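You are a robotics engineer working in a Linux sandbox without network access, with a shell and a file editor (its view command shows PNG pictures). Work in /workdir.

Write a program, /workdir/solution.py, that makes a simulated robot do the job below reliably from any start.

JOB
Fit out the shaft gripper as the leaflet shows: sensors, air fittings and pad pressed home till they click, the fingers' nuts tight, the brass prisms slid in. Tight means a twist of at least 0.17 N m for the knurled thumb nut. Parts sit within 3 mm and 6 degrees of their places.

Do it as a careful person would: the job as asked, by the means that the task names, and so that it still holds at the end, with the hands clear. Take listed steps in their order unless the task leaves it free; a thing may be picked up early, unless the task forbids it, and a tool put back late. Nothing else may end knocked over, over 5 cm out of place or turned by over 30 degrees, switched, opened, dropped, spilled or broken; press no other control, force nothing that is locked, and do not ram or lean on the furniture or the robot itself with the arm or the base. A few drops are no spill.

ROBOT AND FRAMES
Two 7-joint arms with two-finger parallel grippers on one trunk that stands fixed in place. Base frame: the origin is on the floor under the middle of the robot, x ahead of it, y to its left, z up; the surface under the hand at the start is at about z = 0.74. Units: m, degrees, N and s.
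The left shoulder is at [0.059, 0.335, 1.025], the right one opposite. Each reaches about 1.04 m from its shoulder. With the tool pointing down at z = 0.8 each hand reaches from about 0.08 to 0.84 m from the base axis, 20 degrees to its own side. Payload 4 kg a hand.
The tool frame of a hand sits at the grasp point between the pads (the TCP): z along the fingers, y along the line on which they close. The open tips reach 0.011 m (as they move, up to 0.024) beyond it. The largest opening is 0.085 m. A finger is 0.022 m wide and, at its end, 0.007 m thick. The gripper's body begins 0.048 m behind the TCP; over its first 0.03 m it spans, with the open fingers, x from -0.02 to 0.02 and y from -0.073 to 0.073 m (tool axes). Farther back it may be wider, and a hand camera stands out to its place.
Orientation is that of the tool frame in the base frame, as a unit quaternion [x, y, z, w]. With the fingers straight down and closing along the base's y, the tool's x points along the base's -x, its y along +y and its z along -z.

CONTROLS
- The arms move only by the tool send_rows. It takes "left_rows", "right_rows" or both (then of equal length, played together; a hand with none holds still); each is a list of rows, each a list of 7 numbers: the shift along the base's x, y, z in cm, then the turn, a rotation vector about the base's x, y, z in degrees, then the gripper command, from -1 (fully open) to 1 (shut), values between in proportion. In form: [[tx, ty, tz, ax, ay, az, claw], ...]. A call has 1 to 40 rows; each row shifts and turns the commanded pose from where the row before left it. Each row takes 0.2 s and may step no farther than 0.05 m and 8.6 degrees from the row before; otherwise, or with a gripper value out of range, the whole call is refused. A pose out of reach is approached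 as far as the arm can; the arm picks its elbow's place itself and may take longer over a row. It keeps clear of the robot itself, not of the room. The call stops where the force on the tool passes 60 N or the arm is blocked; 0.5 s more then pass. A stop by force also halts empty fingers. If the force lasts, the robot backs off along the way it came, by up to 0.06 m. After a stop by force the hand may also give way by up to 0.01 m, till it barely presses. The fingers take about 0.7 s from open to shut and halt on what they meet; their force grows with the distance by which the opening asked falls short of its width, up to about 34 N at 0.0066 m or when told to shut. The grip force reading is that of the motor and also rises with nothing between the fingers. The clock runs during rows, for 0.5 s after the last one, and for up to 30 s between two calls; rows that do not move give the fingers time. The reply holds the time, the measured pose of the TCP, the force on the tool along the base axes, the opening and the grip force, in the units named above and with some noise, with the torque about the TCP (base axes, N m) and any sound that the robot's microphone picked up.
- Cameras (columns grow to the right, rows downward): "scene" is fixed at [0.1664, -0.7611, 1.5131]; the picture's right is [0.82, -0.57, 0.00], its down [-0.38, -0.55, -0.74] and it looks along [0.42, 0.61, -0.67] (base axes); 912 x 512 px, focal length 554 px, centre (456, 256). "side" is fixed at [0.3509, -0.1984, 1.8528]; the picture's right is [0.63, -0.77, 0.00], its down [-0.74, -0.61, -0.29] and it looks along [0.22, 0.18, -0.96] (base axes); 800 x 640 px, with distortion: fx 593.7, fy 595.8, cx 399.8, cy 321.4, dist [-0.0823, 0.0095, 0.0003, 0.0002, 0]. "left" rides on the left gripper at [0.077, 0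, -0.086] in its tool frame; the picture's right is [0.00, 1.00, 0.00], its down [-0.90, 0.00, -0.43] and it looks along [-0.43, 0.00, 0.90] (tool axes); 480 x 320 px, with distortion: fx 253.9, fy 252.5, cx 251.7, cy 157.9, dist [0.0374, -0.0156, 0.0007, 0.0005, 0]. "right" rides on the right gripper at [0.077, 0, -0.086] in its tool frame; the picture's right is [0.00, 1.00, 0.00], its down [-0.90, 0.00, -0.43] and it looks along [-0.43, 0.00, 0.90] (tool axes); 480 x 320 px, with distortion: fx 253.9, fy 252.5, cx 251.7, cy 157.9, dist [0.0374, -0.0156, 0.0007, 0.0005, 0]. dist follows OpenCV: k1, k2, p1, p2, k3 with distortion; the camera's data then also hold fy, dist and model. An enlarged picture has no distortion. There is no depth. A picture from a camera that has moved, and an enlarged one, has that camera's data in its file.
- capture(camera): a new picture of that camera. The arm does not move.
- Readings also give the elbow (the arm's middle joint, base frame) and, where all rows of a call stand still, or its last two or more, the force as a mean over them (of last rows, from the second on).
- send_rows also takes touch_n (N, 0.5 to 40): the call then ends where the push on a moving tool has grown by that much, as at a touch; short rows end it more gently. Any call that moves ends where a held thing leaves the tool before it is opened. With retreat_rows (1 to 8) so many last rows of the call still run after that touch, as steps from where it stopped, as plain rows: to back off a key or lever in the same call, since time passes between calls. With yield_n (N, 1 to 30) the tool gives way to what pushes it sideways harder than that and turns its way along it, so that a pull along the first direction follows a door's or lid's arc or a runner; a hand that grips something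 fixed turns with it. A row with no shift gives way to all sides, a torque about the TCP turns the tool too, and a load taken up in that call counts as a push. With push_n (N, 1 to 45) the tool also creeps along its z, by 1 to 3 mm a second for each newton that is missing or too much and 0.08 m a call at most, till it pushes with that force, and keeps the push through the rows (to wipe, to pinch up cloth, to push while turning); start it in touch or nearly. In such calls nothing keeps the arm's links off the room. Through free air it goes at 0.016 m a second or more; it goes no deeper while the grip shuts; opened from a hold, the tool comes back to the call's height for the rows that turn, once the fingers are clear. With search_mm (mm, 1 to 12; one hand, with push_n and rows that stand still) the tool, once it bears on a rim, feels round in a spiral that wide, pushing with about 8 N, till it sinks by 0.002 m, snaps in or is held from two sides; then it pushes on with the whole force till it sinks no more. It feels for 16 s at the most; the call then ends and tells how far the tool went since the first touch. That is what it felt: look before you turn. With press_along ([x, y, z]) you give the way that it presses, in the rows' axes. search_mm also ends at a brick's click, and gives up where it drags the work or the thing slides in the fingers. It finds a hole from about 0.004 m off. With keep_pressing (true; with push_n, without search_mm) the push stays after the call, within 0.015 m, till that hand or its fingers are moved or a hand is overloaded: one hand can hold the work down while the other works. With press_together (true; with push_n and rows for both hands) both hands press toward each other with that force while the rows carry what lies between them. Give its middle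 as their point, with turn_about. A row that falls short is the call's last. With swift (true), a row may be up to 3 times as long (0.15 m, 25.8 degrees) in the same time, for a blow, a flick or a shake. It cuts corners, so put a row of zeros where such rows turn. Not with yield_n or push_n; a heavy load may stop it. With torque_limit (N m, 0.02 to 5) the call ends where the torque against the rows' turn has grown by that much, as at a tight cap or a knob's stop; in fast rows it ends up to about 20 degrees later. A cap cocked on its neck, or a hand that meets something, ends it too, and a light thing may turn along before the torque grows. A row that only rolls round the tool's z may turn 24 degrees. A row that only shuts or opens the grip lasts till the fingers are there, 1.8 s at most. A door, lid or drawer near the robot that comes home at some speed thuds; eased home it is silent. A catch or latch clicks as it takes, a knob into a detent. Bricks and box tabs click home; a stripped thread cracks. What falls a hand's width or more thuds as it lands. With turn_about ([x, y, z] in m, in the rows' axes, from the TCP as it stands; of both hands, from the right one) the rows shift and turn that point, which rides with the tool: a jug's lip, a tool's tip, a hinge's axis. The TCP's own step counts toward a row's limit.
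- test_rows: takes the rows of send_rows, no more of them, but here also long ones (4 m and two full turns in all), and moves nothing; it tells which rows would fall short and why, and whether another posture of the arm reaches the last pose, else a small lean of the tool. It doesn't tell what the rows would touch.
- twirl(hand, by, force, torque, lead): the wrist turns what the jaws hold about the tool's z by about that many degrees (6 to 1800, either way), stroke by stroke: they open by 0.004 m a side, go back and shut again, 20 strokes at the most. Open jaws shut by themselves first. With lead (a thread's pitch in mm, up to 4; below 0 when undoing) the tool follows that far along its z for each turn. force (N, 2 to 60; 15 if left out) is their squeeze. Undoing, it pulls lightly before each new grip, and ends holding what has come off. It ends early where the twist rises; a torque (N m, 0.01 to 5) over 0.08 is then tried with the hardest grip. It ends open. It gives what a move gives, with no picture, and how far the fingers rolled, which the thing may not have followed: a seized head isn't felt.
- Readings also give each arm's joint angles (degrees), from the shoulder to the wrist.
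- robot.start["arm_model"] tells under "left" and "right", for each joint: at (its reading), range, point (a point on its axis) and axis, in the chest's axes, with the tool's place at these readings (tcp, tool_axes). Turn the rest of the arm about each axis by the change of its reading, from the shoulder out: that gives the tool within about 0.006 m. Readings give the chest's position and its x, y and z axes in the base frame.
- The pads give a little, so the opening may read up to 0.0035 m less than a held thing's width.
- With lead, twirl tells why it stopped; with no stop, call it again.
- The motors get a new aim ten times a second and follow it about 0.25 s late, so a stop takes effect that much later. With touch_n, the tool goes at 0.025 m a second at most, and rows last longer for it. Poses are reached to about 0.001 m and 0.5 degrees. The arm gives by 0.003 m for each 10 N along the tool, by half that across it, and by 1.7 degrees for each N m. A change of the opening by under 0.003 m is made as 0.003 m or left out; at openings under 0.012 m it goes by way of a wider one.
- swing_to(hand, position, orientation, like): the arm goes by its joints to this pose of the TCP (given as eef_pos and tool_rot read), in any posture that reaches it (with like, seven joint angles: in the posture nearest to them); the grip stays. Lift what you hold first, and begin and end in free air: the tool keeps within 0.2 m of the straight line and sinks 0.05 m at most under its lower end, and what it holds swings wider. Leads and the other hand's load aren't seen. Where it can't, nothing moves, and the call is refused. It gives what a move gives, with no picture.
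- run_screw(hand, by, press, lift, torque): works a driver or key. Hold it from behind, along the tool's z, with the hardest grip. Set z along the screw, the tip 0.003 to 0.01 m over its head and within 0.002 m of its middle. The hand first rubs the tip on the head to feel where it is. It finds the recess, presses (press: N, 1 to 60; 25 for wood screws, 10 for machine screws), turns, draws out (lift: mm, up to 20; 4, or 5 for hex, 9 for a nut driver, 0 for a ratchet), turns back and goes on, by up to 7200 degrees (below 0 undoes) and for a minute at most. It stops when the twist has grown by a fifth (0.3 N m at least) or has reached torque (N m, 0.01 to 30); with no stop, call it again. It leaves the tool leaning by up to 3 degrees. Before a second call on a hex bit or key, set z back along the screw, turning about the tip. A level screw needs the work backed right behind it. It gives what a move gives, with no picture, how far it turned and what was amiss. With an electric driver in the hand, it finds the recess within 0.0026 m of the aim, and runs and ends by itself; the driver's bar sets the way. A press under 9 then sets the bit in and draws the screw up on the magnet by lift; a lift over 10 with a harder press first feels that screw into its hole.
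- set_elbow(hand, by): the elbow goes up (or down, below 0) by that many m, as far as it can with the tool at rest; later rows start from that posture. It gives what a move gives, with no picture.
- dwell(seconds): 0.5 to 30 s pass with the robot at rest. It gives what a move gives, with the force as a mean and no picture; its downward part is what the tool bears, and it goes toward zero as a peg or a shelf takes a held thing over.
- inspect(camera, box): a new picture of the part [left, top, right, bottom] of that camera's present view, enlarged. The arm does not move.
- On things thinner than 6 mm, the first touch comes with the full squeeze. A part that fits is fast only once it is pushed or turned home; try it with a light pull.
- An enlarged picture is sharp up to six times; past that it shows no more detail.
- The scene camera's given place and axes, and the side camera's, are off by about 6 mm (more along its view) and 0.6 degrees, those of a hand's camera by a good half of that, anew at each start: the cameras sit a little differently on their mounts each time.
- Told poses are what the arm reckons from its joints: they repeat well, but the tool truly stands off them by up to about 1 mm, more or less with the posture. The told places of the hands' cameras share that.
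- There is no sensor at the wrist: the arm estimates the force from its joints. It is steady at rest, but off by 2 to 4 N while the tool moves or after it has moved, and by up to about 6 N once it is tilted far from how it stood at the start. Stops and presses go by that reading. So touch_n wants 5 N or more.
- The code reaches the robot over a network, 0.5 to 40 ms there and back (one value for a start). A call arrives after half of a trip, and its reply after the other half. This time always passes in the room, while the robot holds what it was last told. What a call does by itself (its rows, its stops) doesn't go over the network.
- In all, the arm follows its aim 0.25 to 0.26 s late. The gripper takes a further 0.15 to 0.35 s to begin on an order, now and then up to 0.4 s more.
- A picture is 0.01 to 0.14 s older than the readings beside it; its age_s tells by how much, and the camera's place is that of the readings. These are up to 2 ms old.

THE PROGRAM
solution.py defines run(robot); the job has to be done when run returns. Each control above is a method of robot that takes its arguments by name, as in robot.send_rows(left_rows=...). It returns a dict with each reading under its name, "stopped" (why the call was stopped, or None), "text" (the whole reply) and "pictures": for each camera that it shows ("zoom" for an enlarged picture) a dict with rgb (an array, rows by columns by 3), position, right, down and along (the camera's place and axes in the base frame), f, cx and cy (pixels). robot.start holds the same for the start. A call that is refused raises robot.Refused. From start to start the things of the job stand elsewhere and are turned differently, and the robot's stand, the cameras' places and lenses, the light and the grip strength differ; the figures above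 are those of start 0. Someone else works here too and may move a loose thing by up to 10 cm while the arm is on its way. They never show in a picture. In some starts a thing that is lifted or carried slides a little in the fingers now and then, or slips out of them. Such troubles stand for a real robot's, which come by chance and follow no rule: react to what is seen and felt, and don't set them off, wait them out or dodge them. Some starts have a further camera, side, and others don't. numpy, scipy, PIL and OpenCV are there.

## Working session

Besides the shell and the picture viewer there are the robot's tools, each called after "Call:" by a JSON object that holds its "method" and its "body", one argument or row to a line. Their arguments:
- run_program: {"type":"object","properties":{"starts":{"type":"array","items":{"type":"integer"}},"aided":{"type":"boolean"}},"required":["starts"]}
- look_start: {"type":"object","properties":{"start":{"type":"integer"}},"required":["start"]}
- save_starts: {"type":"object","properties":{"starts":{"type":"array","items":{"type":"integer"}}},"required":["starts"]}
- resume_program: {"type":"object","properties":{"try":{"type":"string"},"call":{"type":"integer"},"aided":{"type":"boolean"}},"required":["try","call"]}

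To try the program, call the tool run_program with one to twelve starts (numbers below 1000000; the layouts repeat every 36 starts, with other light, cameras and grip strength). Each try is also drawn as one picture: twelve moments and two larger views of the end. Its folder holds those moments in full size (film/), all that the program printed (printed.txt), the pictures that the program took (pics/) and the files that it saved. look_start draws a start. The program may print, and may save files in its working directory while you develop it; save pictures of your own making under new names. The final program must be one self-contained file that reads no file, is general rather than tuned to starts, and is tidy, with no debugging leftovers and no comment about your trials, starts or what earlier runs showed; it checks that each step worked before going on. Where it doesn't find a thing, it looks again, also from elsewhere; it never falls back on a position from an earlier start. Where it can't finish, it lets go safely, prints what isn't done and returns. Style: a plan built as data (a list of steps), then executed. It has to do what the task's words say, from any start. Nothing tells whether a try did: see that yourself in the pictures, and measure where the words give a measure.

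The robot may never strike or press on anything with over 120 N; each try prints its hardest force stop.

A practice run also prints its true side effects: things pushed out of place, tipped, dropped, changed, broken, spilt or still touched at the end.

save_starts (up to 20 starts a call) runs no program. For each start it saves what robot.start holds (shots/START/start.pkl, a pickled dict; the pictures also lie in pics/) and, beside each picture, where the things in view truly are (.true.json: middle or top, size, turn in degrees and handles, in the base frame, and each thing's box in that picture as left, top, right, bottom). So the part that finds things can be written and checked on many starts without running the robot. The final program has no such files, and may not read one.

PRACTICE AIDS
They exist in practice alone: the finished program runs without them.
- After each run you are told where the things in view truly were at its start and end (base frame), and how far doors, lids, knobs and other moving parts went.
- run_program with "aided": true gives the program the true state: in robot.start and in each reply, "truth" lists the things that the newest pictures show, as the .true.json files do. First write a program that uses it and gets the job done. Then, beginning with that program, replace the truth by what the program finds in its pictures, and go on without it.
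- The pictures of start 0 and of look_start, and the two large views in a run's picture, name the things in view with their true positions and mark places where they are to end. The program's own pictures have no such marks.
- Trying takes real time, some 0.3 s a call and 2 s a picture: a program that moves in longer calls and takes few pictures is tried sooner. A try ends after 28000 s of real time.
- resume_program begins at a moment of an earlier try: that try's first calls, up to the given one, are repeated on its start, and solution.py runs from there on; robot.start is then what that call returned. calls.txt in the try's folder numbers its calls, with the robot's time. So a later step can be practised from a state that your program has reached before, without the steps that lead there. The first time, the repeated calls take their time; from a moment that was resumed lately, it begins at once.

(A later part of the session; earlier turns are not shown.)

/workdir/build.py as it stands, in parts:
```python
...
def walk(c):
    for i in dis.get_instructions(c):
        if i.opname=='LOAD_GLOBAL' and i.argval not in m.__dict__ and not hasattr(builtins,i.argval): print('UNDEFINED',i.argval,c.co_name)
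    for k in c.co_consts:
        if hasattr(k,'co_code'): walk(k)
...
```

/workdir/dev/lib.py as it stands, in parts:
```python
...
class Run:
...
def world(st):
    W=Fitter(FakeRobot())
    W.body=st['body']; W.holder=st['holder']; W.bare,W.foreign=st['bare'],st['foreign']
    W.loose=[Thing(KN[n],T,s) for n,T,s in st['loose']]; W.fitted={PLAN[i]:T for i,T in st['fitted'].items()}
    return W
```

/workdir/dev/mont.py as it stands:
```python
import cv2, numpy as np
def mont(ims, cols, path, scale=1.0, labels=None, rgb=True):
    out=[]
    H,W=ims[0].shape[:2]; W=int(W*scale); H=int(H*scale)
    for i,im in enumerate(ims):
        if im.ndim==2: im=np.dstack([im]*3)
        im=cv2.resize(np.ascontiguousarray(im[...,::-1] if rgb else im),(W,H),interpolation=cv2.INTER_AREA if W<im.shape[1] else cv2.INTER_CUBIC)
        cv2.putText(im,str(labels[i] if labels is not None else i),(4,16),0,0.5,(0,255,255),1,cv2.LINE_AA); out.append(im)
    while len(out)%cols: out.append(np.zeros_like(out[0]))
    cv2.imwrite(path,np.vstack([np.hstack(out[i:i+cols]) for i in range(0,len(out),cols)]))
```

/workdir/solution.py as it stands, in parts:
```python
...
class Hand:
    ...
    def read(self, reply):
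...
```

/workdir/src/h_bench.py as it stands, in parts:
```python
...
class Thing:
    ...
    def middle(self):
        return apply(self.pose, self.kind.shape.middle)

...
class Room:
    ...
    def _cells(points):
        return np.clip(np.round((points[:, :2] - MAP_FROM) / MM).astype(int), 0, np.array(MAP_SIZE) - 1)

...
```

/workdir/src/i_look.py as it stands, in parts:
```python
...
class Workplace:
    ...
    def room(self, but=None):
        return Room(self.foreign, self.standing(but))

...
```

Call:
{"method": "run_program", "body": {
  "starts": [62,63,64,65,66,67,68,69,70,71]
}}

```text
start 62: the program ran to its end; ended at 2217 s after 1232 calls; force stops 0; side effects: none; picture: runs/026_start62/film.png
truly, at the start (base frame, m): gripper finger middle [0.468, 0.083, 0.776], turned 7.0 degrees; prism insert middle [0.409, -0.214, 0.758], turned 24.0 degrees; gripper finger middle [0.689, 0.351, 0.776], turned -15.0 degrees; prism insert middle [0.527, -0.168, 0.758], turned 179.0 degrees; gripper finger middle [0.417, 0.301, 0.776], turned 94.0 degrees; prism insert middle [0.625, -0.206, 0.758], turned -155.0 degrees; gripper finger middle [0.634, 0.564, 0.776], turned -24.0 degrees; prism insert middle [0.407, -0.38, 0.758], turned 33.0 degrees; knurled thumb nut middle [0.737, 0.023, 0.752], turned -52.0 degrees; knurled thumb nut middle [0.587, 0.267, 0.752], turned 119.0 degrees; knurled thumb nut middle [0.34, 0.254, 0.752], turned -63.0 degrees; knurled thumb nut middle [0.598, 0.405, 0.752], turned -61.0 degrees; proximity sensor middle [0.717, -0.166, 0.775], turned -101.0 degrees; throttle valve middle [0.44, -0.06, 0.758], turned 101.0 degrees; air silencer middle [0.405, -0.156, 0.76], turned -172.0 degrees; proximity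 sensor middle [0.706, -0.221, 0.775], turned -101.0 degrees
truly, at the end (base frame, m): gripper finger middle [0.667, -0.001, 0.836], turned 90.0 degrees; prism insert middle [0.667, 0.099, 0.854], turned -90.0 degrees; gripper finger middle [0.595, 0.141, 0.836], turned -90.0 degrees; prism insert middle [0.667, 0.041, 0.854], turned 90.0 degrees; gripper finger middle [0.595, -0.001, 0.836], turned 90.0 degrees; prism insert middle [0.596, 0.1, 0.854], turned -90.0 degrees; gripper finger middle [0.667, 0.141, 0.836], turned -90.0 degrees; prism insert middle [0.595, 0.041, 0.854], turned 90.0 degrees; knurled thumb nut middle [0.667, 0.163, 0.824], turned -93.0 degrees; knurled thumb nut middle [0.595, 0.163, 0.824], turned -13.0 degrees; knurled thumb nut middle [0.667, -0.023, 0.824], turned -77.0 degrees; knurled thumb nut middle [0.595, -0.023, 0.824], turned -163.0 degrees; proximity sensor middle [0.631, 0.132, 0.823], turned -76.0 degrees; throttle valve middle [0.549, 0.095, 0.788], turned 131.0 degrees; air silencer middle [0.549, -0.005, 0.791], turned -112.0 degrees; proximity sensor middle [0.631, 0.008, 0.823], turned -75.0 degrees

start 63: the program ran to its end; ended at 2124 s after 1191 calls; force stops 0; side effects: none; picture: runs/026_start63/film.png
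truly, at the start (base frame, m): gripper finger middle [0.361, 0.127, 0.776], turned -106.0 degrees; prism insert middle [0.496, 0.017, 0.758], turned 28.0 degrees; gripper finger middle [0.433, 0.118, 0.776], turned 91.0 degrees; prism insert middle [0.64, -0.376, 0.758], turned 135.0 degrees; gripper finger middle [0.734, -0.109, 0.776], turned -107.0 degrees; prism insert middle [0.488, -0.336, 0.758], turned -6.0 degrees; gripper finger middle [0.755, 0.106, 0.776], turned -82.0 degrees; prism insert middle [0.727, -0.49, 0.758], turned 77.0 degrees; knurled thumb nut middle [0.526, 0.375, 0.752], turned -142.0 degrees; knurled thumb nut middle [0.662, 0.275, 0.752], turned -128.0 degrees; knurled thumb nut middle [0.635, 0.206, 0.752], turned -29.0 degrees; knurled thumb nut middle [0.474, 0.327, 0.752], turned 72.0 degrees; proximity sensor middle [0.558, -0.298, 0.775], turned -78.0 degrees; throttle valve middle [0.549, -0.186, 0.758], turned 58.0 degrees; air silencer middle [0.742, -0.221, 0.76], turned 160.0 degrees; proximity sensor middle [0.57, -0.353, 0.775], turned -78.0 degrees
truly, at the end (base frame, m): gripper finger middle [0.667, 0.041, 0.836], turned -90.0 degrees; prism insert middle [0.595, -0.059, 0.854], turned 91.0 degrees; gripper finger middle [0.667, -0.101, 0.836], turned 90.0 degrees; prism insert middle [0.595, 0.0, 0.854], turned -90.0 degrees; gripper finger middle [0.595, 0.041, 0.836], turned -90.0 degrees; prism insert middle [0.667, 0.0, 0.854], turned -90.0 degrees; gripper finger middle [0.595, -0.1, 0.836], turned 90.0 degrees; prism insert middle [0.667, -0.059, 0.854], turned 90.0 degrees; knurled thumb nut middle [0.595, 0.063, 0.824], turned 121.0 degrees; knurled thumb nut middle [0.595, -0.123, 0.824], turned 136.0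 degrees; knurled thumb nut middle [0.667, 0.063, 0.824], turned -140.0 degrees; knurled thumb nut middle [0.667, -0.123, 0.824], turned 20.0 degrees; proximity sensor middle [0.631, -0.092, 0.823], turned -45.0 degrees; throttle valve middle [0.549, -0.055, 0.788], turned -1.0 degrees; air silencer middle [0.549, 0.045, 0.791], turned 146.0 degrees; proximity sensor middle [0.631, 0.032, 0.823], turned -45.0 degrees

start 64: the program ran to its end; ended at 2151 s after 1254 calls; force stops 0; side effects: none; picture: runs/026_start64/film.png
truly, at the start (base frame, m): gripper finger middle [0.403, -0.028, 0.776], turned -92.0 degrees; prism insert middle [0.759, -0.337, 0.758], turned 93.0 degrees; gripper finger middle [0.619, 0.313, 0.776], turned -51.0 degrees; prism insert middle [0.666, -0.425, 0.758], turned 94.0 degrees; gripper finger middle [0.791, 0.377, 0.776], turned 102.0 degrees; prism insert middle [0.556, -0.234, 0.758], turned 27.0 degrees; gripper finger middle [0.535, 0.232, 0.776], turned -170.0 degrees; prism insert middle [0.398, -0.208, 0.758], turned -124.0 degrees; knurled thumb nut middle [0.49, 0.418, 0.752], turned 94.0 degrees; knurled thumb nut middle [0.759, 0.06, 0.752], turned 103.0 degrees; knurled thumb nut middle [0.335, 0.053, 0.752], turned -51.0 degrees; knurled thumb nut middle [0.605, 0.159, 0.752], turned -58.0 degrees; proximity sensor middle [0.691, -0.229, 0.775], turned -105.0 degrees; throttle valve middle [0.471, -0.166, 0.758], turned -80.0 degrees; air silencer middle [0.459, -0.045, 0.76], turned -161.0 degrees; proximity sensor middle [0.676, -0.283, 0.775], turned -105.0 degrees
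truly, at the end (base frame, m): gripper finger middle [0.595, 0.041, 0.836], turned -90.0 degrees; prism insert middle [0.595, -0.059, 0.854], turned 90.0 degrees; gripper finger middle [0.667, 0.041, 0.836], turned -90.0 degrees; prism insert middle [0.667, -0.001, 0.854], turned -90.0 degrees; gripper finger middle [0.595, -0.101, 0.836], turned 90.0 degrees; prism insert middle [0.668, -0.059, 0.854], turned 90.0 degrees; gripper finger middle [0.667, -0.101, 0.836], turned 90.0 degrees; prism insert middle [0.595, 0.0, 0.854], turned -90.0 degrees; knurled thumb nut middle [0.595, 0.063, 0.824], turned -78.0 degrees; knurled thumb nut middle [0.595, -0.123, 0.824], turned -5.0 degrees; knurled thumb nut middle [0.667, -0.123, 0.824], turned -55.0 degrees; knurled thumb nut middle [0.667, 0.063, 0.824], turned -166.0 degrees; proximity sensor middle [0.631, -0.092, 0.823], turned -90.0 degrees; throttle valve middle [0.549, -0.055, 0.788], turned -80.0 degrees; air silencer middle [0.549, 0.045, 0.791], turned 169.0 degrees; proximity sensor middle [0.631, 0.032, 0.823], turned -75.0 degrees

start 65: the program ran to its end; ended at 2066 s after 1135 calls; force stops 0; side effects: none; picture: runs/026_start65/film.png
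truly, at the start (base frame, m): gripper finger middle [0.759, 0.062, 0.776], turned 90.0 degrees; prism insert middle [0.762, -0.04, 0.758], turned 51.0 degrees; gripper finger middle [0.824, 0.44, 0.776], turned -179.0 degrees; prism insert middle [0.524, -0.235, 0.758], turned 8.0 degrees; gripper finger middle [0.723, 0.28, 0.776], turned 180.0 degrees; prism insert middle [0.708, -0.371, 0.758], turned 49.0 degrees; gripper finger middle [0.5, 0.254, 0.776], turned -59.0 degrees; prism insert middle [0.59, -0.295, 0.758], turned -2.0 degrees; knurled thumb nut middle [0.566, 0.315, 0.752], turned -158.0 degrees; knurled thumb nut middle [0.38, 0.28, 0.752], turned 144.0 degrees; knurled thumb nut middle [0.354, 0.049, 0.752], turned 167.0 degrees; knurled thumb nut middle [0.738, 0.371, 0.752], turned 33.0 degrees; proximity sensor middle [0.746, -0.224, 0.775], turned -88.0 degrees; throttle valve middle [0.465, -0.063, 0.758], turned 120.0 degrees; air silencer middle [0.665, -0.306, 0.76], turned 162.0 degrees; proximity sensor middle [0.747, -0.28, 0.775], turned -88.0 degrees
truly, at the end (base frame, m): gripper finger middle [0.667, -0.101, 0.836], turned 90.0 degrees; prism insert middle [0.595, -0.059, 0.854], turned 90.0 degrees; gripper finger middle [0.595, -0.1, 0.836], turned 90.0 degrees; prism insert middle [0.668, 0.0, 0.854], turned -90.0 degrees; gripper finger middle [0.596, 0.041, 0.836], turned -90.0 degrees; prism insert middle [0.596, 0.0, 0.854], turned -90.0 degrees; gripper finger middle [0.667, 0.041, 0.836], turned -90.0 degrees; prism insert middle [0.667, -0.059, 0.854], turned 90.0 degrees; knurled thumb nut middle [0.667, 0.063, 0.824], turned 74.0 degrees; knurled thumb nut middle [0.667, -0.123, 0.824], turned 136.0 degrees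; knurled thumb nut middle [0.595, 0.063, 0.824], turned 176.0 degrees; knurled thumb nut middle [0.595, -0.123, 0.824], turned -95.0 degrees; proximity sensor middle [0.631, -0.092, 0.823], turned -76.0 degrees; throttle valve middle [0.549, -0.005, 0.788], turned 151.0 degrees; air silencer middle [0.549, -0.105, 0.791], turned 162.0 degrees; proximity sensor middle [0.631, 0.032, 0.823], turned -60.0 degrees

start 66: the program ran to its end; ended at 2214 s after 1283 calls; force stops 0; side effects: none; picture: runs/026_start66/film.png
truly, at the start (base frame, m): gripper finger middle [0.4, 0.214, 0.776], turned 103.0 degrees; prism insert middle [0.631, -0.001, 0.758], turned 45.0 degrees; gripper finger middle [0.678, 0.423, 0.776], turned 176.0 degrees; prism insert middle [0.807, -0.239, 0.758], turned 159.0 degrees; gripper finger middle [0.609, 0.643, 0.776], turned -75.0 degrees; prism insert middle [0.667, -0.279, 0.758], turned -46.0 degrees; gripper finger middle [0.718, 0.555, 0.776], turned -103.0 degrees; prism insert middle [0.604, -0.136, 0.758], turned -144.0 degrees; knurled thumb nut middle [0.522, 0.329, 0.752], turned -49.0 degrees; knurled thumb nut middle [0.441, 0.329, 0.752], turned 19.0 degrees; knurled thumb nut middle [0.59, 0.342, 0.752], turned 33.0 degrees; knurled thumb nut middle [0.725, 0.329, 0.752], turned -174.0 degrees; proximity sensor middle [0.673, -0.097, 0.775], turned -62.0 degrees; throttle valve middle [0.74, 0.165, 0.758], turned 47.0 degrees; air silencer middle [0.457, -0.054, 0.76], turned 130.0 degrees; proximity sensor middle [0.699, -0.146, 0.775], turned -62.0 degrees
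truly, at the end (base frame, m): gripper finger middle [0.595, 0.099, 0.836], turned 90.0 degrees; prism insert middle [0.667, 0.14, 0.854], turned 90.0 degrees; gripper finger middle [0.667, 0.099, 0.836], turned 90.0 degrees; prism insert middle [0.595, 0.141, 0.854], turned 90.0 degrees; gripper finger middle [0.667, 0.241, 0.836], turned -90.0 degrees; prism insert middle [0.595, 0.199, 0.854], turned -90.0 degrees; gripper finger middle [0.595, 0.241, 0.836], turned -90.0 degrees; prism insert middle [0.667, 0.199, 0.854], turned -90.0 degrees; knurled thumb nut middle [0.667, 0.077, 0.824], turned -147.0 degrees; knurled thumb nut middle [0.595, 0.077, 0.824], turned -110.0 degrees; knurled thumb nut middle [0.595, 0.263, 0.824], turned -20.0 degrees; knurled thumb nut middle [0.667, 0.263, 0.824], turned 89.0 degrees; proximity sensor middle [0.631, 0.232, 0.823], turned -46.0 degrees; throttle valve middle [0.549, 0.195, 0.788], turned 47.0 degrees; air silencer middle [0.549, 0.245, 0.791], turned 173.0 degrees; proximity sensor middle [0.631, 0.108, 0.823], turned -30.0 degrees

start 67: the program ran to its end; ended at 2098 s after 1195 calls; force stops 0; side effects: none; picture: runs/026_start67/film.png
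truly, at the start (base frame, m): gripper finger middle [0.454, 0.115, 0.776], turned -112.0 degrees; prism insert middle [0.665, -0.185, 0.758], turned 113.0 degrees; gripper finger middle [0.56, 0.289, 0.776], turned 45.0 degrees; prism insert middle [0.44, -0.265, 0.758], turned 108.0 degrees; gripper finger middle [0.403, 0.381, 0.776], turned 24.0 degrees; prism insert middle [0.535, -0.149, 0.758], turned -45.0 degrees; gripper finger middle [0.777, 0.314, 0.776], turned 159.0 degrees; prism insert middle [0.479, -0.062, 0.758], turned 18.0 degrees; knurled thumb nut middle [0.786, -0.07, 0.752], turned 63.0 degrees; knurled thumb nut middle [0.663, 0.185, 0.752], turned 152.0 degrees; knurled thumb nut middle [0.76, 0.208, 0.752], turned -112.0 degrees; knurled thumb nut middle [0.68, 0.333, 0.752], turned -14.0 degrees; proximity sensor middle [0.75, -0.213, 0.775], turned -97.0 degrees; throttle valve middle [0.91, -0.225, 0.758], turned 83.0 degrees; air silencer middle [0.71, -0.141, 0.76], turned 0.0 degrees; proximity sensor middle [0.744, -0.268, 0.775], turned -97.0 degrees
truly, at the end (base frame, m): gripper finger middle [0.717, 0.091, 0.836], turned -90.0 degrees; prism insert middle [0.718, -0.009, 0.854], turned 90.0 degrees; gripper finger middle [0.717, -0.051, 0.836], turned 90.0 degrees; prism insert middle [0.645, -0.009, 0.854], turned 90.0 degrees; gripper finger middle [0.645, 0.091, 0.836], turned -90.0 degrees; prism insert middle [0.717, 0.05, 0.854], turned -90.0 degrees; gripper finger middle [0.645, -0.051, 0.836], turned 90.0 degrees; prism insert middle [0.645, 0.05, 0.854], turned -90.0 degrees; knurled thumb nut middle [0.717, -0.073, 0.824], turned 99.0 degrees; knurled thumb nut middle [0.645, 0.113, 0.824], turned 100.0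 degrees; knurled thumb nut middle [0.645, -0.073, 0.824], turned 121.0 degrees; knurled thumb nut middle [0.717, 0.113, 0.824], turned -141.0 degrees; proximity sensor middle [0.681, 0.082, 0.823], turned -74.0 degrees; throttle valve middle [0.599, -0.005, 0.788], turned 53.0 degrees; air silencer middle [0.599, 0.095, 0.791], turned -45.0 degrees; proximity sensor middle [0.681, -0.042, 0.823], turned -74.0 degrees

start 68: the program ran to its end; ended at 2316 s after 1309 calls; force stops 0; side effects: none; picture: runs/026_start68/film.png
truly, at the start (base frame, m): gripper finger middle [0.461, -0.016, 0.776], turned 7.0 degrees; prism insert middle [0.58, -0.374, 0.758], turned 29.0 degrees; gripper finger middle [0.594, 0.304, 0.776], turned -157.0 degrees; prism insert middle [0.596, -0.462, 0.758], turned -170.0 degrees; gripper finger middle [0.586, 0.123, 0.776], turned 18.0 degrees; prism insert middle [0.647, -0.539, 0.758], turned -11.0 degrees; gripper finger middle [0.724, 0.38, 0.776], turned -5.0 degrees; prism insert middle [0.688, -0.372, 0.758], turned 12.0 degrees; knurled thumb nut middle [0.727, 0.212, 0.752], turned 169.0 degrees; knurled thumb nut middle [0.647, 0.199, 0.752], turned 144.0 degrees; knurled thumb nut middle [0.474, 0.134, 0.752], turned -130.0 degrees; knurled thumb nut middle [0.795, 0.254, 0.752], turned -106.0 degrees; proximity sensor middle [0.708, -0.25, 0.775], turned -88.0 degrees; throttle valve middle [0.83, -0.212, 0.758], turned -109.0 degrees; air silencer middle [0.782, -0.316, 0.76], turned 151.0 degrees; proximity sensor middle [0.71, -0.306, 0.775], turned -88.0 degrees
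truly, at the end (base frame, m): gripper finger middle [0.717, -0.009, 0.836], turned -90.0 degrees; prism insert middle [0.717, -0.109, 0.854], turned 90.0 degrees; gripper finger middle [0.645, -0.008, 0.836], turned -90.0 degrees; prism insert middle [0.717, -0.05, 0.854], turned -90.0 degrees; gripper finger middle [0.717, -0.151, 0.836], turned 90.0 degrees; prism insert middle [0.645, -0.05, 0.854], turned -90.0 degrees; gripper finger middle [0.645, -0.151, 0.836], turned 90.0 degrees; prism insert middle [0.645, -0.109, 0.854], turned 90.0 degrees; knurled thumb nut middle [0.645, 0.013, 0.824], turned 53.0 degrees; knurled thumb nut middle [0.717, 0.013, 0.824], turned 74.0 degrees; knurled thumb nut middle [0.717, -0.173, 0.824], turned 37.0 degrees; knurled thumb nut middle [0.645, -0.173, 0.824], turned 138.0 degrees; proximity sensor middle [0.681, -0.142, 0.823], turned -75.0 degrees; throttle valve middle [0.599, -0.105, 0.788], turned -124.0 degrees; air silencer middle [0.599, -0.005, 0.791], turned 150.0 degrees; proximity sensor middle [0.681, -0.018, 0.823], turned -71.0 degrees

start 69: the program ran to its end; ended at 2130 s after 1188 calls; force stops 0; side effects: none; picture: runs/026_start69/film.png
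truly, at the start (base frame, m): gripper finger middle [0.664, 0.195, 0.776], turned -180.0 degrees; prism insert middle [0.637, -0.351, 0.758], turned 17.0 degrees; gripper finger middle [0.735, 0.317, 0.776], turned 7.0 degrees; prism insert middle [0.518, -0.291, 0.758], turned 6.0 degrees; gripper finger middle [0.436, 0.039, 0.776], turned 31.0 degrees; prism insert middle [0.777, -0.114, 0.758], turned -79.0 degrees; gripper finger middle [0.82, 0.414, 0.776], turned 96.0 degrees; prism insert middle [0.49, -0.363, 0.758], turned 127.0 degrees; knurled thumb nut middle [0.66, 0.276, 0.752], turned 112.0 degrees; knurled thumb nut middle [0.452, 0.289, 0.752], turned 141.0 degrees; knurled thumb nut middle [0.76, 0.478, 0.752], turned -142.0 degrees; knurled thumb nut middle [0.672, 0.466, 0.752], turned -30.0 degrees; proximity sensor middle [0.779, -0.186, 0.775], turned -98.0 degrees; throttle valve middle [0.708, -0.151, 0.758], turned 46.0 degrees; air silencer middle [0.482, -0.089, 0.76], turned -64.0 degrees; proximity sensor middle [0.771, -0.242, 0.775], turned -98.0 degrees
truly, at the end (base frame, m): gripper finger middle [0.717, 0.091, 0.836], turned -90.0 degrees; prism insert middle [0.717, -0.009, 0.854], turned 90.0 degrees; gripper finger middle [0.645, 0.091, 0.836], turned -90.0 degrees; prism insert middle [0.717, 0.049, 0.854], turned -90.0 degrees; gripper finger middle [0.717, -0.051, 0.836], turned 90.0 degrees; prism insert middle [0.645, -0.009, 0.854], turned 90.0 degrees; gripper finger middle [0.645, -0.051, 0.836], turned 90.0 degrees; prism insert middle [0.645, 0.049, 0.854], turned -90.0 degrees; knurled thumb nut middle [0.645, 0.113, 0.824], turned -12.0 degrees; knurled thumb nut middle [0.717, -0.073, 0.824], turned 92.0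 degrees; knurled thumb nut middle [0.645, -0.073, 0.824], turned 115.0 degrees; knurled thumb nut middle [0.717, 0.113, 0.824], turned -131.0 degrees; proximity sensor middle [0.681, -0.042, 0.823], turned -75.0 degrees; throttle valve middle [0.599, -0.005, 0.788], turned 1.0 degrees; air silencer middle [0.599, 0.095, 0.791], turned -19.0 degrees; proximity sensor middle [0.681, 0.082, 0.823], turned -75.0 degrees

start 70: the program ran to its end; ended at 2341 s after 1396 calls; force stops 0; side effects: none; picture: runs/026_start70/film.png
truly, at the start (base frame, m): gripper finger middle [0.663, 0.416, 0.776], turned -7.0 degrees; prism insert middle [0.548, -0.031, 0.758], turned 173.0 degrees; gripper finger middle [0.665, 0.283, 0.776], turned -148.0 degrees; prism insert middle [0.568, 0.106, 0.758], turned 167.0 degrees; gripper finger middle [0.754, 0.307, 0.776], turned 71.0 degrees; prism insert middle [0.741, -0.339, 0.758], turned -149.0 degrees; gripper finger middle [0.783, 0.462, 0.776], turned 169.0 degrees; prism insert middle [0.783, -0.284, 0.758], turned 68.0 degrees; knurled thumb nut middle [0.533, 0.352, 0.752], turned 140.0 degrees; knurled thumb nut middle [0.525, 0.217, 0.752], turned -179.0 degrees; knurled thumb nut middle [0.547, 0.543, 0.752], turned -113.0 degrees; knurled thumb nut middle [0.816, 0.363, 0.752], turned -23.0 degrees; proximity sensor middle [0.757, -0.131, 0.775], turned -77.0 degrees; throttle valve middle [0.567, -0.106, 0.758], turned 20.0 degrees; air silencer middle [0.686, -0.227, 0.76], turned -141.0 degrees; proximity sensor middle [0.77, -0.186, 0.775], turned -77.0 degrees
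truly, at the end (base frame, m): gripper finger middle [0.695, 0.141, 0.836], turned -90.0 degrees; prism insert middle [0.767, 0.099, 0.854], turned -90.0 degrees; gripper finger middle [0.768, 0.141, 0.836], turned -90.0 degrees; prism insert middle [0.768, 0.041, 0.854], turned 90.0 degrees; gripper finger middle [0.767, -0.001, 0.836], turned 90.0 degrees; prism insert middle [0.695, 0.099, 0.854], turned -90.0 degrees; gripper finger middle [0.695, -0.001, 0.836], turned 90.0 degrees; prism insert middle [0.695, 0.041, 0.854], turned 90.0 degrees; knurled thumb nut middle [0.695, 0.163, 0.824], turned 14.0 degrees; knurled thumb nut middle [0.767, -0.023, 0.824], turned 143.0 degrees; knurled thumb nut middle [0.767, 0.163, 0.824], turned 135.0 degrees; knurled thumb nut middle [0.695, -0.023, 0.824], turned -150.0 degrees; proximity sensor middle [0.731, 0.008, 0.823], turned -60.0 degrees; throttle valve middle [0.649, 0.095, 0.788], turned 50.0 degrees; air silencer middle [0.649, 0.145, 0.791], turned -141.0 degrees; proximity sensor middle [0.731, 0.132, 0.823], turned -45.0 degrees

start 71: the program ran to its end; ended at 2267 s after 1272 calls; force stops 0; side effects: none; picture: runs/026_start71/film.png
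truly, at the start (base frame, m): gripper finger middle [0.711, 0.364, 0.776], turned 95.0 degrees; prism insert middle [0.531, -0.387, 0.758], turned -7.0 degrees; gripper finger middle [0.566, 0.455, 0.776], turned -53.0 degrees; prism insert middle [0.732, 0.009, 0.758], turned -159.0 degrees; gripper finger middle [0.634, 0.308, 0.776], turned 51.0 degrees; prism insert middle [0.615, -0.093, 0.758], turned 74.0 degrees; gripper finger middle [0.732, 0.287, 0.776], turned 6.0 degrees; prism insert middle [0.364, -0.162, 0.758], turned 129.0 degrees; knurled thumb nut middle [0.484, 0.257, 0.752], turned 168.0 degrees; knurled thumb nut middle [0.398, 0.136, 0.752], turned 124.0 degrees; knurled thumb nut middle [0.493, 0.394, 0.752], turned 152.0 degrees; knurled thumb nut middle [0.765, 0.452, 0.752], turned 147.0 degrees; proximity sensor middle [0.669, -0.165, 0.775], turned -84.0 degrees; throttle valve middle [0.407, 0.045, 0.758], turned -5.0 degrees; air silencer middle [0.53, -0.149, 0.76], turned -38.0 degrees; proximity sensor middle [0.674, -0.22, 0.775], turned -84.0 degrees
truly, at the end (base frame, m): gripper finger middle [0.667, -0.001, 0.836], turned 90.0 degrees; prism insert middle [0.595, 0.099, 0.854], turned -90.0 degrees; gripper finger middle [0.667, 0.141, 0.836], turned -90.0 degrees; prism insert middle [0.667, 0.041, 0.854], turned 90.0 degrees; gripper finger middle [0.595, -0.001, 0.836], turned 90.0 degrees; prism insert middle [0.595, 0.041, 0.854], turned 90.0 degrees; gripper finger middle [0.595, 0.141, 0.836], turned -90.0 degrees; prism insert middle [0.667, 0.099, 0.854], turned -90.0 degrees; knurled thumb nut middle [0.667, 0.163, 0.824], turned 59.0 degrees; knurled thumb nut middle [0.667, -0.023, 0.824], turned 87.0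 degrees; knurled thumb nut middle [0.595, 0.163, 0.824], turned -4.0 degrees; knurled thumb nut middle [0.595, -0.023, 0.824], turned 33.0 degrees; proximity sensor middle [0.631, 0.008, 0.823], turned -75.0 degrees; throttle valve middle [0.549, 0.095, 0.788], turned 24.0 degrees; air silencer middle [0.549, 0.145, 0.791], turned 11.0 degrees; proximity sensor middle [0.631, 0.132, 0.823], turned -45.0 degrees
```

```bash
cd /workdir; dev/L 026 '|TROUBLE' | cut -c1-220; for d in runs/026*; do echo $d $(grep -c snap $d/printed.txt) $(grep -h "twists" $d/printed.txt | cut -d' ' -f5-); done
```

```text
== 026_start62
303 MAKE WAY thumb nut
Screwed a nut onto the back left stud with a twist of .30 N m.
Screwed a nut onto the back right stud with a twist of .29 N m.
Screwed a nut onto the front left stud with a twist of .29 N m.
Screwed a nut onto the front right stud with a twist of .29 N m.
1081 STOPPED  15 (left hand): the held thing left the tool
1081 TROUBLE the prism slipped out of the jaws
1112 STUDY 196 2 [.539 -.046 .769] 0 .72 .96
1139 STOPPED  6 (left hand): the held thing left the tool
1139 TROUBLE the prism slipped out of the jaws
1155 STOPPED  20 (right hand): the held thing left the tool
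1155 TROUBLE the prism slipped out of the jaws
1232 ALLDONE 0
== 026_start63
Screwed a nut onto the back left stud with a twist of .24 N m.
Screwed a nut onto the back right stud with a twist of .23 N m.
Screwed a nut onto the front left stud with a twist of .24 N m.
Screwed a nut onto the front right stud with a twist of .21 N m.
1191 ALLDONE 0
== 026_start64
Screwed a nut onto the back left stud with a twist of .22 N m.
Screwed a nut onto the back right stud with a twist of .21 N m.
696 TROUBLE the thumb nut is no longer where it was
Screwed a nut onto the front left stud with a twist of .21 N m.
Screwed a nut onto the front right stud with a twist of .19 N m.
1254 ALLDONE 0
== 026_start65
Screwed a nut onto the back left stud with a twist of .23 N m.
Screwed a nut onto the back right stud with a twist of .24 N m.
Screwed a nut onto the front left stud with a twist of .27 N m.
Screwed a nut onto the front right stud with a twist of .23 N m.
1135 ALLDONE 0
== 026_start66
Screwed a nut onto the back left stud with a twist of .21 N m.
Screwed a nut onto the back right stud with a twist of .22 N m.
Screwed a nut onto the front left stud with a twist of .27 N m.
Screwed a nut onto the front right stud with a twist of .26 N m.
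1283 ALLDONE 0
== 026_start67
Screwed a nut onto the back left stud with a twist of .26 N m.
Screwed a nut onto the back right stud with a twist of .21 N m.
731 TROUBLE the thumb nut is no longer where it was
Screwed a nut onto the front left stud with a twist of .23 N m.
Screwed a nut onto the front right stud with a twist of .24 N m.
1195 ALLDONE 0
== 026_start68
331 STOPPED  5 (left hand): the held thing left the tool
331 TROUBLE the finger slipped out of the jaws
343 STOPPED  15 (left hand): the held thing left the tool
343 TROUBLE the finger slipped out of the jaws
390 STOPPED  5 (right hand): the held thing left the tool
390 TROUBLE the finger slipped out of the jaws
Screwed a nut onto the back left stud with a twist of .24 N m.
686 TROUBLE the thumb nut is no longer where it was
Screwed a nut onto the back right stud with a twist of .25 N m.
Screwed a nut onto the front left stud with a twist of .25 N m.
Screwed a nut onto the front right stud with a twist of .23 N m.
1309 ALLDONE 0
== 026_start69
Screwed a nut onto the back left stud with a twist of .20 N m.
Screwed a nut onto the back right stud with a twist of .19 N m.
Screwed a nut onto the front left stud with a twist of .20 N m.
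Screwed a nut onto the front right stud with a twist of .20 N m.
1188 ALLDONE 0
== 026_start70
Screwed a nut onto the back left stud with a twist of .18 N m.
Screwed a nut onto the back right stud with a twist of .26 N m.
Screwed a nut onto the front left stud with a twist of .22 N m.
Screwed a nut onto the front right stud with a twist of .23 N m.
1235 STOPPED  4 (left hand): the held thing left the tool
1235 TROUBLE the prism slipped out of the jaws
1396 ALLDONE 0
== 026_start71
99 STOPPED  9 (right hand): the held thing left the tool
99 TROUBLE the pad slipped out of the jaws
350 MAKE WAY prism
Screwed a nut onto the back left stud with a twist of .26 N m.
610 TROUBLE the thumb nut is not between the jaws
Screwed a nut onto the back right stud with a twist of .29 N m.
Screwed a nut onto the front left stud with a twist of .25 N m.
Screwed a nut onto the front right stud with a twist of .26 N m.
1272 ALLDONE 0
runs/026_start62 7 [0.285 0.299 0.319] [0.303 0.287 0.287] [0.282 0.286 0.289] [0.344 0.234 0.289]
runs/026_start63 7 [0.227 0.253 0.252] [0.23 0.251 0.208] [0.28 0.236 0.215] [0.267 0.233 0.14 ]
runs/026_start64 7 [0.262 0.2 0.183] [0.219 0.224 0.177] [0.27 0.203 0.159] [0.171 0.169 0.219]
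runs/026_start65 7 [0.226 0.202 0.267] [0.251 0.277 0.195] [0.211 0.302 0.297] [0.243 0.244 0.209]
runs/026_start66 7 [0.2 0.241 0.183] [0.24 0.239 0.187] [0.241 0.281 0.276] [0.257 0.268 0.258]
runs/026_start67 7 [0.231 0.294 0.249] [0.151 0.284 0.206 0.161] [0.26 0.239 0.203] [0.232 0.26 0.237]
runs/026_start68 7 [0.244 0.258 0.253 0.173 0.247] [0.293 0.219 0.233] [0.248 0.259 0.247] [0.232 0.272 0.184]
runs/026_start69 7 [0.196 0.185 0.207] [0.265 0.201 0.159 0.161] [0.192 0.167 0.24 ] [0.164 0.207 0.244]
runs/026_start70 7 [0.247 0.177 0.139 0.164 0.164] [0.266 0.248 0.313 0.297 0.232] [0.203 0.21 0.235] [0.283 0.271 0.208 0.191]
runs/026_start71 7 [0.254 0.242 0.276] [0.26 0.315 0.302] [0.292 0.218 0.229] [0.268 0.267 0.234]
```

View /workdir/runs/026_start70/film.png

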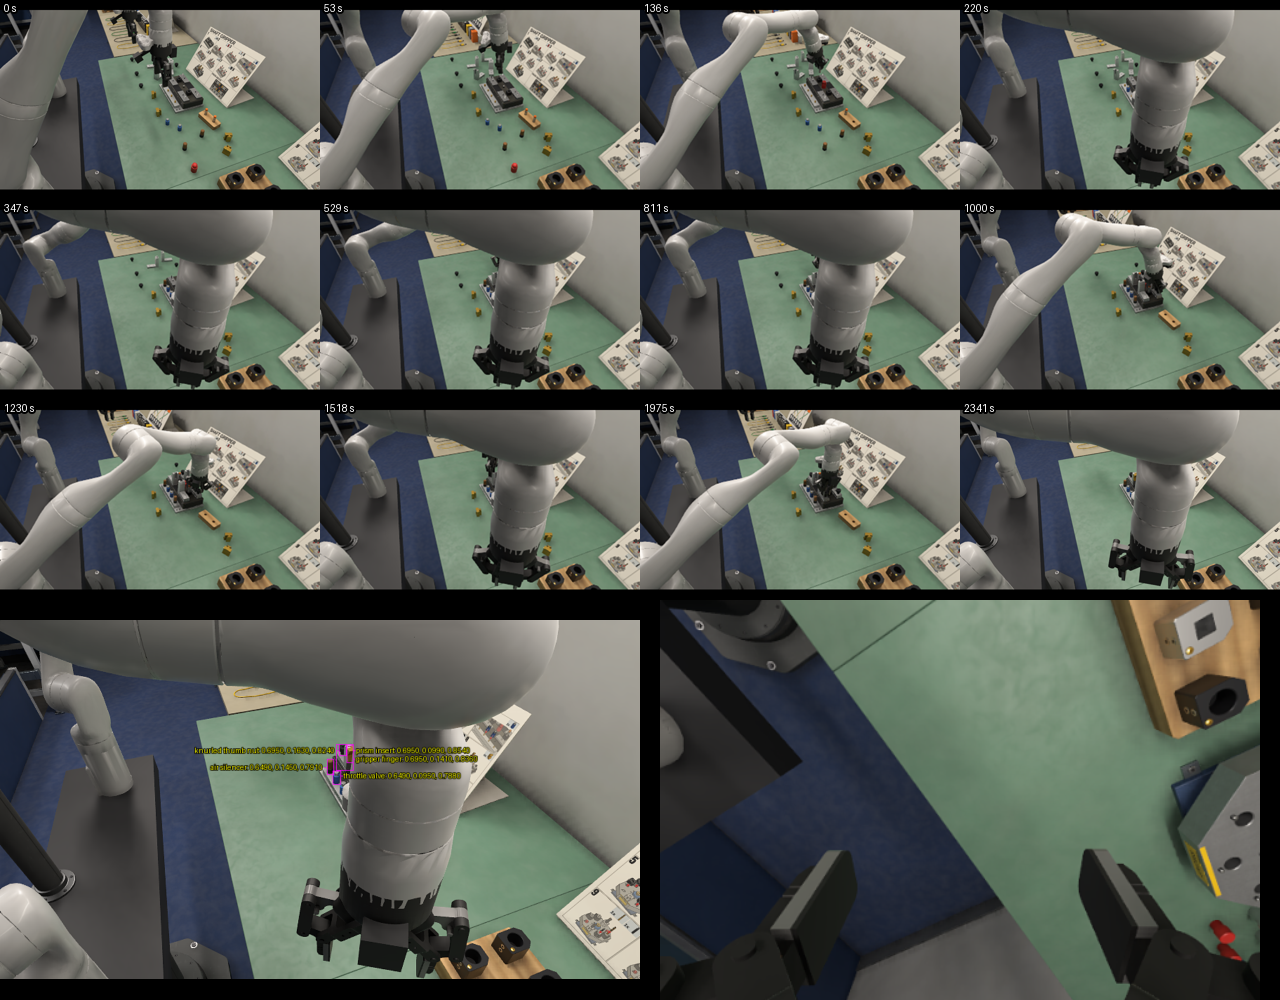

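```bash
cd /workdir; python build.py; awk '{ if (length($0)>120) n++ } END {print n}' solution.py; awk 'length($0)>120 {print FNR": "length($0)}' solution.py | paste -sd' '; python -m pyflakes solution.py 2>&1 | head; python - <<'E'
import ast,re
s=open('solution.py').read(); t=ast.parse(s)
names=set()
for n in ast.walk(t):
    if isinstance(n,(ast.FunctionDef,ast.ClassDef)): names.add(n.name)
    if isinstance(n,ast.Name) and isinstance(n.ctx,ast.Store): names.add(n.id)
    if isinstance(n,ast.Attribute) and isinstance(n.ctx,ast.Store): names.add(n.attr)
print([n for n in names if len(re.findall(r'\b%s\b'%n,s))<2])
for f in ast.walk(t):
    if isinstance(f,ast.FunctionDef):
        loads={n.id for n in ast.walk(f) if isinstance(n,ast.Name) and isinstance(n.ctx,ast.Load)}
        un=[a.arg for a in f.args.args if a.arg not in loads and a.arg!='self']+[n.id for n in ast.walk(f) if isinstance(n,ast.Name) and isinstance(n.ctx,ast.Store) and n.id not in loads and n.id!='_']
        if un: print(f.name,un)
E
cat dev/drop.py; cat dev/t_left.py
```

```text
2025 lines
21
323: 122 353: 121 563: 125 755: 125 759: 129 1065: 126 1075: 121 1079: 128 1087: 126 1179: 123 1185: 123 1192: 124 1427: 127 1468: 128 1527: 128 1534: 121 1752: 128 1836: 125 1839: 124 1896: 127 1920: 124
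python3.13: No module named pyflakes
['__str__']
RNG=np.random.default_rng()
DROP={'armed':False,'rows':(4,10)}
_travel=Workplace.travel
def travel(self,hand,goal,load=(),descend=True):
    if len(load) and DROP['armed']:
        DROP['armed']=False
        def play(steps):
            k=int(min(RNG.integers(*DROP['rows']),len(steps)-2))-1
            op=1-2*(hand.opening+.012)/WIDEST
            rows=[[float(v) for v in (*(np.array(s[:3])*100),*s[3:],1.0 if i<k else op)] for i,s in enumerate(steps[:k+3])]
            hand.read(hand.robot.send_rows(**{hand.name+'_rows':rows})); hand.hold_still(2); hand.set_opening(0)
            note('DROPPED row',k,np.round(apply(inverse(self.body),hand.pose[:3,3]),3))
            raise Trouble('dropped')
        hand.play=play
        try: return _travel(self,hand,goal,load,descend)
        finally: del hand.play
    return _travel(self,hand,goal,load,descend)
Workplace.travel=travel
Fitter.tighten=lambda s,st:None
ORDER=(0,1,3,5,7,11,15)
def run(robot):
    W=Fitter(Spy(robot))
    try:
        W.survey(); dump(W)
        note('FOUND',[sum(t.kind is k for t in W.loose) for k in KINDS])
        for i in ORDER:
            DROP['armed']=True
            ok=W.persist(W.advance,PLAN[i]); dump(W)
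            note('STEPDONE' if ok else 'FAILED',i,'fallen left',[t.kind.name for t in W.loose if t.fallen],'missing',W.at_hand(PLAN[i].kind)[1])
            if not ok and i==7: break
    except Exception: traceback.print_exc(file=sys.stdout)
    dump(W); print(' '*3000)
ATTEMPTS=8
from lib import *
for a in sys.argv[1:]:
    r,si,step=a.split(':'); R=Run(r); st=R.SNAPS[int(si)]; W=world(st); W.search=lambda *a:False
    for t in W.loose:
        if t.fallen: print(r,t.kind.name,t.middle,apply(inverse(W.body),t.middle),round(tilt_of(t.pose)),'axis',t.pose[:3,2])
    t0=time.time()
    try:
        m=W.choose(PLAN[int(step)]); print(' ->',m.thing.kind.name,m.hand.name,round(m.cost),m.grasp.grip,round(180-tilt_of(m.start@m.grasp.tool)),round(180-tilt_of(m.goal@m.grasp.tool)),time.time()-t0)
    except DeadEnd as e: print(' DEAD',e,time.time()-t0)
```

```bash
cd /workdir; for r in 019 020 021; do dev/L $r | grep -v "STOPPED.*held thing" | grep -E "==|STEPDONE|to be had|FAILED|Error" | cut -c1-200; done | paste -sd' ' | sed 's/== /\n/g'
```

```text
019_start21 
019_start22 
019_start23 528 STEPDONE 11 fallen left [] missing 1 
019_start24 
020_start25 
020_start26 
020_start27 
020_start28 397 FAILED 11 fallen left [] missing 1 455 STEPDONE 15 fallen left ['thumb nut'] missing 0 
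020_start29 
020_start30 509 STEPDONE 15 fallen left ['prism'] missing 0 
021_start31 309 STEPDONE 3 fallen left ['throttle valve'] missing 0 370 STEPDONE 5 fallen left ['throttle valve'] missing 0 401 STEPDONE 7 fallen left ['throttle valve'] missing 0 458 STEPDONE 11 fallen left ['throttle valve'] missing 0 510 STEPDONE 15 fallen left ['throttle valve'] missing 0 
021_start32 
021_start33 
021_start34 
021_start35 239 STEPDONE 1 fallen left ['sensor'] missing 0 321 STEPDONE 3 fallen left ['sensor'] missing 0 405 STEPDONE 5 fallen left ['sensor'] missing 0 449 STEPDONE 7 fallen left ['sensor'] missing 0 513 STEPDONE 11 fallen left ['sensor'] missing 0 562 STEPDONE 15 fallen left ['sensor'] missing 0 
021_start39 338 STEPDONE 5 fallen left ['silencer'] missing 0 420 STEPDONE 7 fallen left ['silencer'] missing 0 475 STEPDONE 11 fallen left ['silencer'] missing 0 523 STEPDONE 15 fallen left ['silencer'] missing 0
```

```bash
cd /workdir/dev; python t_left.py 020_start28:-1:12 020_start30:-1:16 021_start31:-1:4 021_start35:-1:2 021_start39:-1:6; grep -n "STUDY\|SEARCH\|DROPPED" ../runs/020_start28/printed.txt | tail -8;  for r in 020_start30 021_start31 021_start35 021_start39; do echo $r; grep "STUDY\|SEARCH" ../runs/$r/printed.txt | cut -c1-120; done
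```

```text
020_start28 thumb nut [0.636 0.238 0.752] [0.005 0.268 0.012] 180 axis [-0.  0. -1.]
 -> thumb nut left 151 Grip(at=(0, 0, 6), width=13.6, beyond=3.5, across='y', cost=13.5, stays_above=0.0, aside=7) 60 30 2.699808359146118
020_start30 prism [ 0.578 -0.155  0.752] [-0.052 -0.325  0.012] 90 axis [-0.814 -0.581 -0.   ]
 -> prism left 9 Grip(at=(10.5, 0, 28), width=29.6, beyond=9, across='y', cost=0.0, stays_above=0.0, aside=0.0) 5 5 0.40375185012817383
021_start31 throttle valve [ 0.754 -0.614  0.749] [ 0.072 -0.635  0.009] 90 axis [-0.458  0.889  0.   ]
 DEAD no throttle valve is to be had 1.7096104621887207
021_start35 sensor [ 0.619 -0.01   0.805] [-0.012 -0.08   0.066] 74 axis [-0.953  0.106  0.283]
 DEAD no sensor is to be had 2.313530445098877
021_start39 silencer [ 0.759 -0.03   0.749] [ 0.029 -0.15   0.009] 92 axis [ 0.539 -0.841 -0.04 ]
 DEAD no silencer is to be had 1.6337945461273193
253:[365 504s p131] SEARCH thumb nut True pics 129 131 [0.005 0.268 0.013] 180 0.65
264:[373 516s p135] SEARCH thumb nut True pics 132 135 [0.005 0.268 0.013] 180 0.64
274:[380 528s p138] SEARCH thumb nut True pics 136 138 [0.004 0.268 0.013] 180 0.64
284:[387 540s p141] SEARCH thumb nut True pics 139 141 [0.005 0.268 0.013] 180 0.63
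294:[394 551s p144] SEARCH thumb nut True pics 142 144 [0.005 0.268 0.013] 180 0.65
305:[401 562s p147] SEARCH thumb nut True pics 145 147 [0.005 0.268 0.013] 180 0.64
310:[411 583s p149] DROPPED row 7 [ 0.034 -0.294  0.195]
319:[416 588s p152] SEARCH prism True pics 149 152 [ 0.04  -0.323  0.017] 0 0.75
020_start30
[96 130s p56] STUDY 53 2 [0.604 0.165 0.804] 90 0.65 1.0
[96 130s p56] SEARCH pad True pics 50 56 [-0.027 -0.005  0.064] 90 0.65
[166 263s p79] STUDY 76 2 [ 0.675 -0.117  0.769] 90 0.56 0.99
[166 263s p79] SEARCH sensor True pics 68 79 [ 0.043 -0.287  0.03 ] 90 0.56
[240 396s p100] STUDY 97 3 [0.655 0.178 0.81 ] 0 0.67 0.98
[240 396s p100] SEARCH throttle valve True pics 94 100 [0.024 0.008 0.07 ] 0 0.67
[283 476s p111] SEARCH silencer True pics 109 111 [-0.15  -0.096  0.009] 92 0.82
[364 604s p135] STUDY 132 1 [0.699 0.667 0.751] 137 0.66 1.0
[364 604s p135] SEARCH finger True pics 126 135 [0.069 0.496 0.011] 137 0.66
[396 687s p144] SEARCH finger True pics 142 144 [-0.237 -0.131  0.036] 0 0.8
[429 740s p155] SEARCH thumb nut True pics 153 155 [0.108 0.045 0.012] 0 0.92
[466 796s p170] SEARCH prism True pics 164 170 [-0.054 -0.324  0.013] 90 0.63
021_start31
[98 112s p62] SEARCH pad True pics 52 62 [0.087 0.164 0.012] 90 0.78
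[183 256s p86] STUDY 83 2 [ 0.706 -0.029  0.828] 0 0.7 1.0
[183 256s p86] SEARCH sensor True pics 77 86 [ 0.025 -0.05   0.088] 0 0.7
[239 354s p103] STUDY 100 2 [ 0.755 -0.614  0.749] 90 0.38 0.85
[283 424s p130] SEARCH throttle valve True pics 95 130 [ 0.074 -0.634  0.009] 90 0.67
[341 495s p152] STUDY 149 2 [ 0.676 -0.067  0.814] 0 0.67 0.99
[341 495s p152] SEARCH silencer True pics 139 152 [-0.004 -0.086  0.074] 0 0.67
[384 577s p163] SEARCH finger True pics 161 163 [-0.155  0.079  0.036] 0 0.89
[415 624s p174] SEARCH thumb nut True pics 172 174 [-0.039  0.288  0.013] 180 0.68
[478 728s p195] SEARCH prism True pics 189 195 [-0.047 -0.392  0.012] 90 0.69
021_start35
[104 104s p71] SEARCH pad True pics 66 71 [ 0.14  -0.241  0.012] 90 0.72
[197 236s p100] STUDY 97 2 [ 0.674 -0.218  0.767] 3 0.65 0.03
[213 273s p107] STUDY 104 2 [ 0.619 -0.01   0.805] 74 0.65 0.96
[213 273s p107] SEARCH sensor True pics 86 107 [-0.012 -0.08   0.066] 74 0.65
[276 399s p128] STUDY 125 2 [0.553 0.095 0.795] 15 0.67 1.0
[276 399s p128] SEARCH throttle valve True pics 116 128 [-0.078  0.024  0.056] 15 0.67
[356 540s p152] STUDY 149 2 [ 0.685 -0.216  0.78 ] 9 0.1 0.86
[365 566s p155] STUDY 152 2 [0.   0.   0.76] 0 0.0 0.0
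[379 598s p161] STUDY 158 2 [ 0.539 -0.016  0.792] 0 0.76 0.99
[379 598s p161] SEARCH silencer True pics 140 161 [-0.092 -0.086  0.052] 0 0.76
[418 668s p172] SEARCH finger True pics 170 172 [-0.081  0.276  0.015] 90 0.79
[469 761s p190] SEARCH thumb nut True pics 184 190 [-0.139  0.208  0.013] 180 0.64
[530 882s p210] SEARCH prism True pics 205 210 [-0.23  -0.197  0.018] 0 0.76
021_start39
[93 100s p60] SEARCH pad True pics 55 60 [ 0.029 -0.179  0.012] 90 0.88
[178 228s p85] STUDY 82 2 [ 0.734 -0.111  0.774] 8 0.36 0.85
[187 257s p88] STUDY 85 2 [0.733 0.084 0.813] 54 0.65 0.96
[187 257s p88] SEARCH sensor True pics 75 88 [ 0.002 -0.036  0.073] 54 0.65
[254 380s p110] STUDY 107 1 [0.612 0.164 0.749] 90 0.61 0.94
[254 380s p110] SEARCH throttle valve True pics 100 110 [-0.118  0.045  0.009] 90 0.61
[309 488s p124] SEARCH silencer True pics 122 124 [ 0.029 -0.149  0.009] 92 0.85
[368 583s p144] STUDY 141 2 [0.794 0.265 0.75 ] 137 0.63 1.0
[368 583s p144] SEARCH finger True pics 133 144 [0.063 0.146 0.01 ] 137 0.63
[401 677s p153] SEARCH finger True pics 151 153 [-0.261 -0.016  0.036] 0 0.79
[434 726s p164] SEARCH thumb nut True pics 162 164 [0.041 0.223 0.012] 180 0.71
[488 812s p181] SEARCH prism True pics 179 181 [-0.241 -0.2    0.012] 90 0.75
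[505 850s p188] SEARCH prism True pics 183 188 [-0.243 -0.188  0.017] 0 0.73
```

```bash
cd /workdir/dev; rm -f ../v/a.png; cat > t_dead.py <<'E'
from lib import *
ims=[]
for a in sys.argv[1:]:
    r,si,pic=a.split(':'); R=Run(r); st=R.SNAPS[int(si)]; W=world(st)
    t=[t for t in W.loose if t.fallen][0]; room=W.room()
    i,j=room._cells(t.middle[None])[0]; H=np.pad(room.heights,150)[i:i+300,j:j+300][::-1,::-1]
    im=cv2.applyColorMap(np.uint8(np.clip(np.sqrt(H/.15)*255,0,255)),cv2.COLORMAP_TURBO); cv2.circle(im,(150,150),2,(255,255,255))
    ims.append(np.hstack([im,cv2.resize(cv2.imread(R.fs[int(pic)]),(450,300))]))
if len(ims)%2: ims.append(ims[0]*0)
cv2.imwrite('../v/a.png',np.vstack([np.hstack(ims[i:i+2]) for i in range(0,len(ims),2)]))
E
python t_dead.py 020_start30:-1:169 021_start31:-1:100 021_start35:-1:104 021_start39:-1:123
```

```text
(no output)
```

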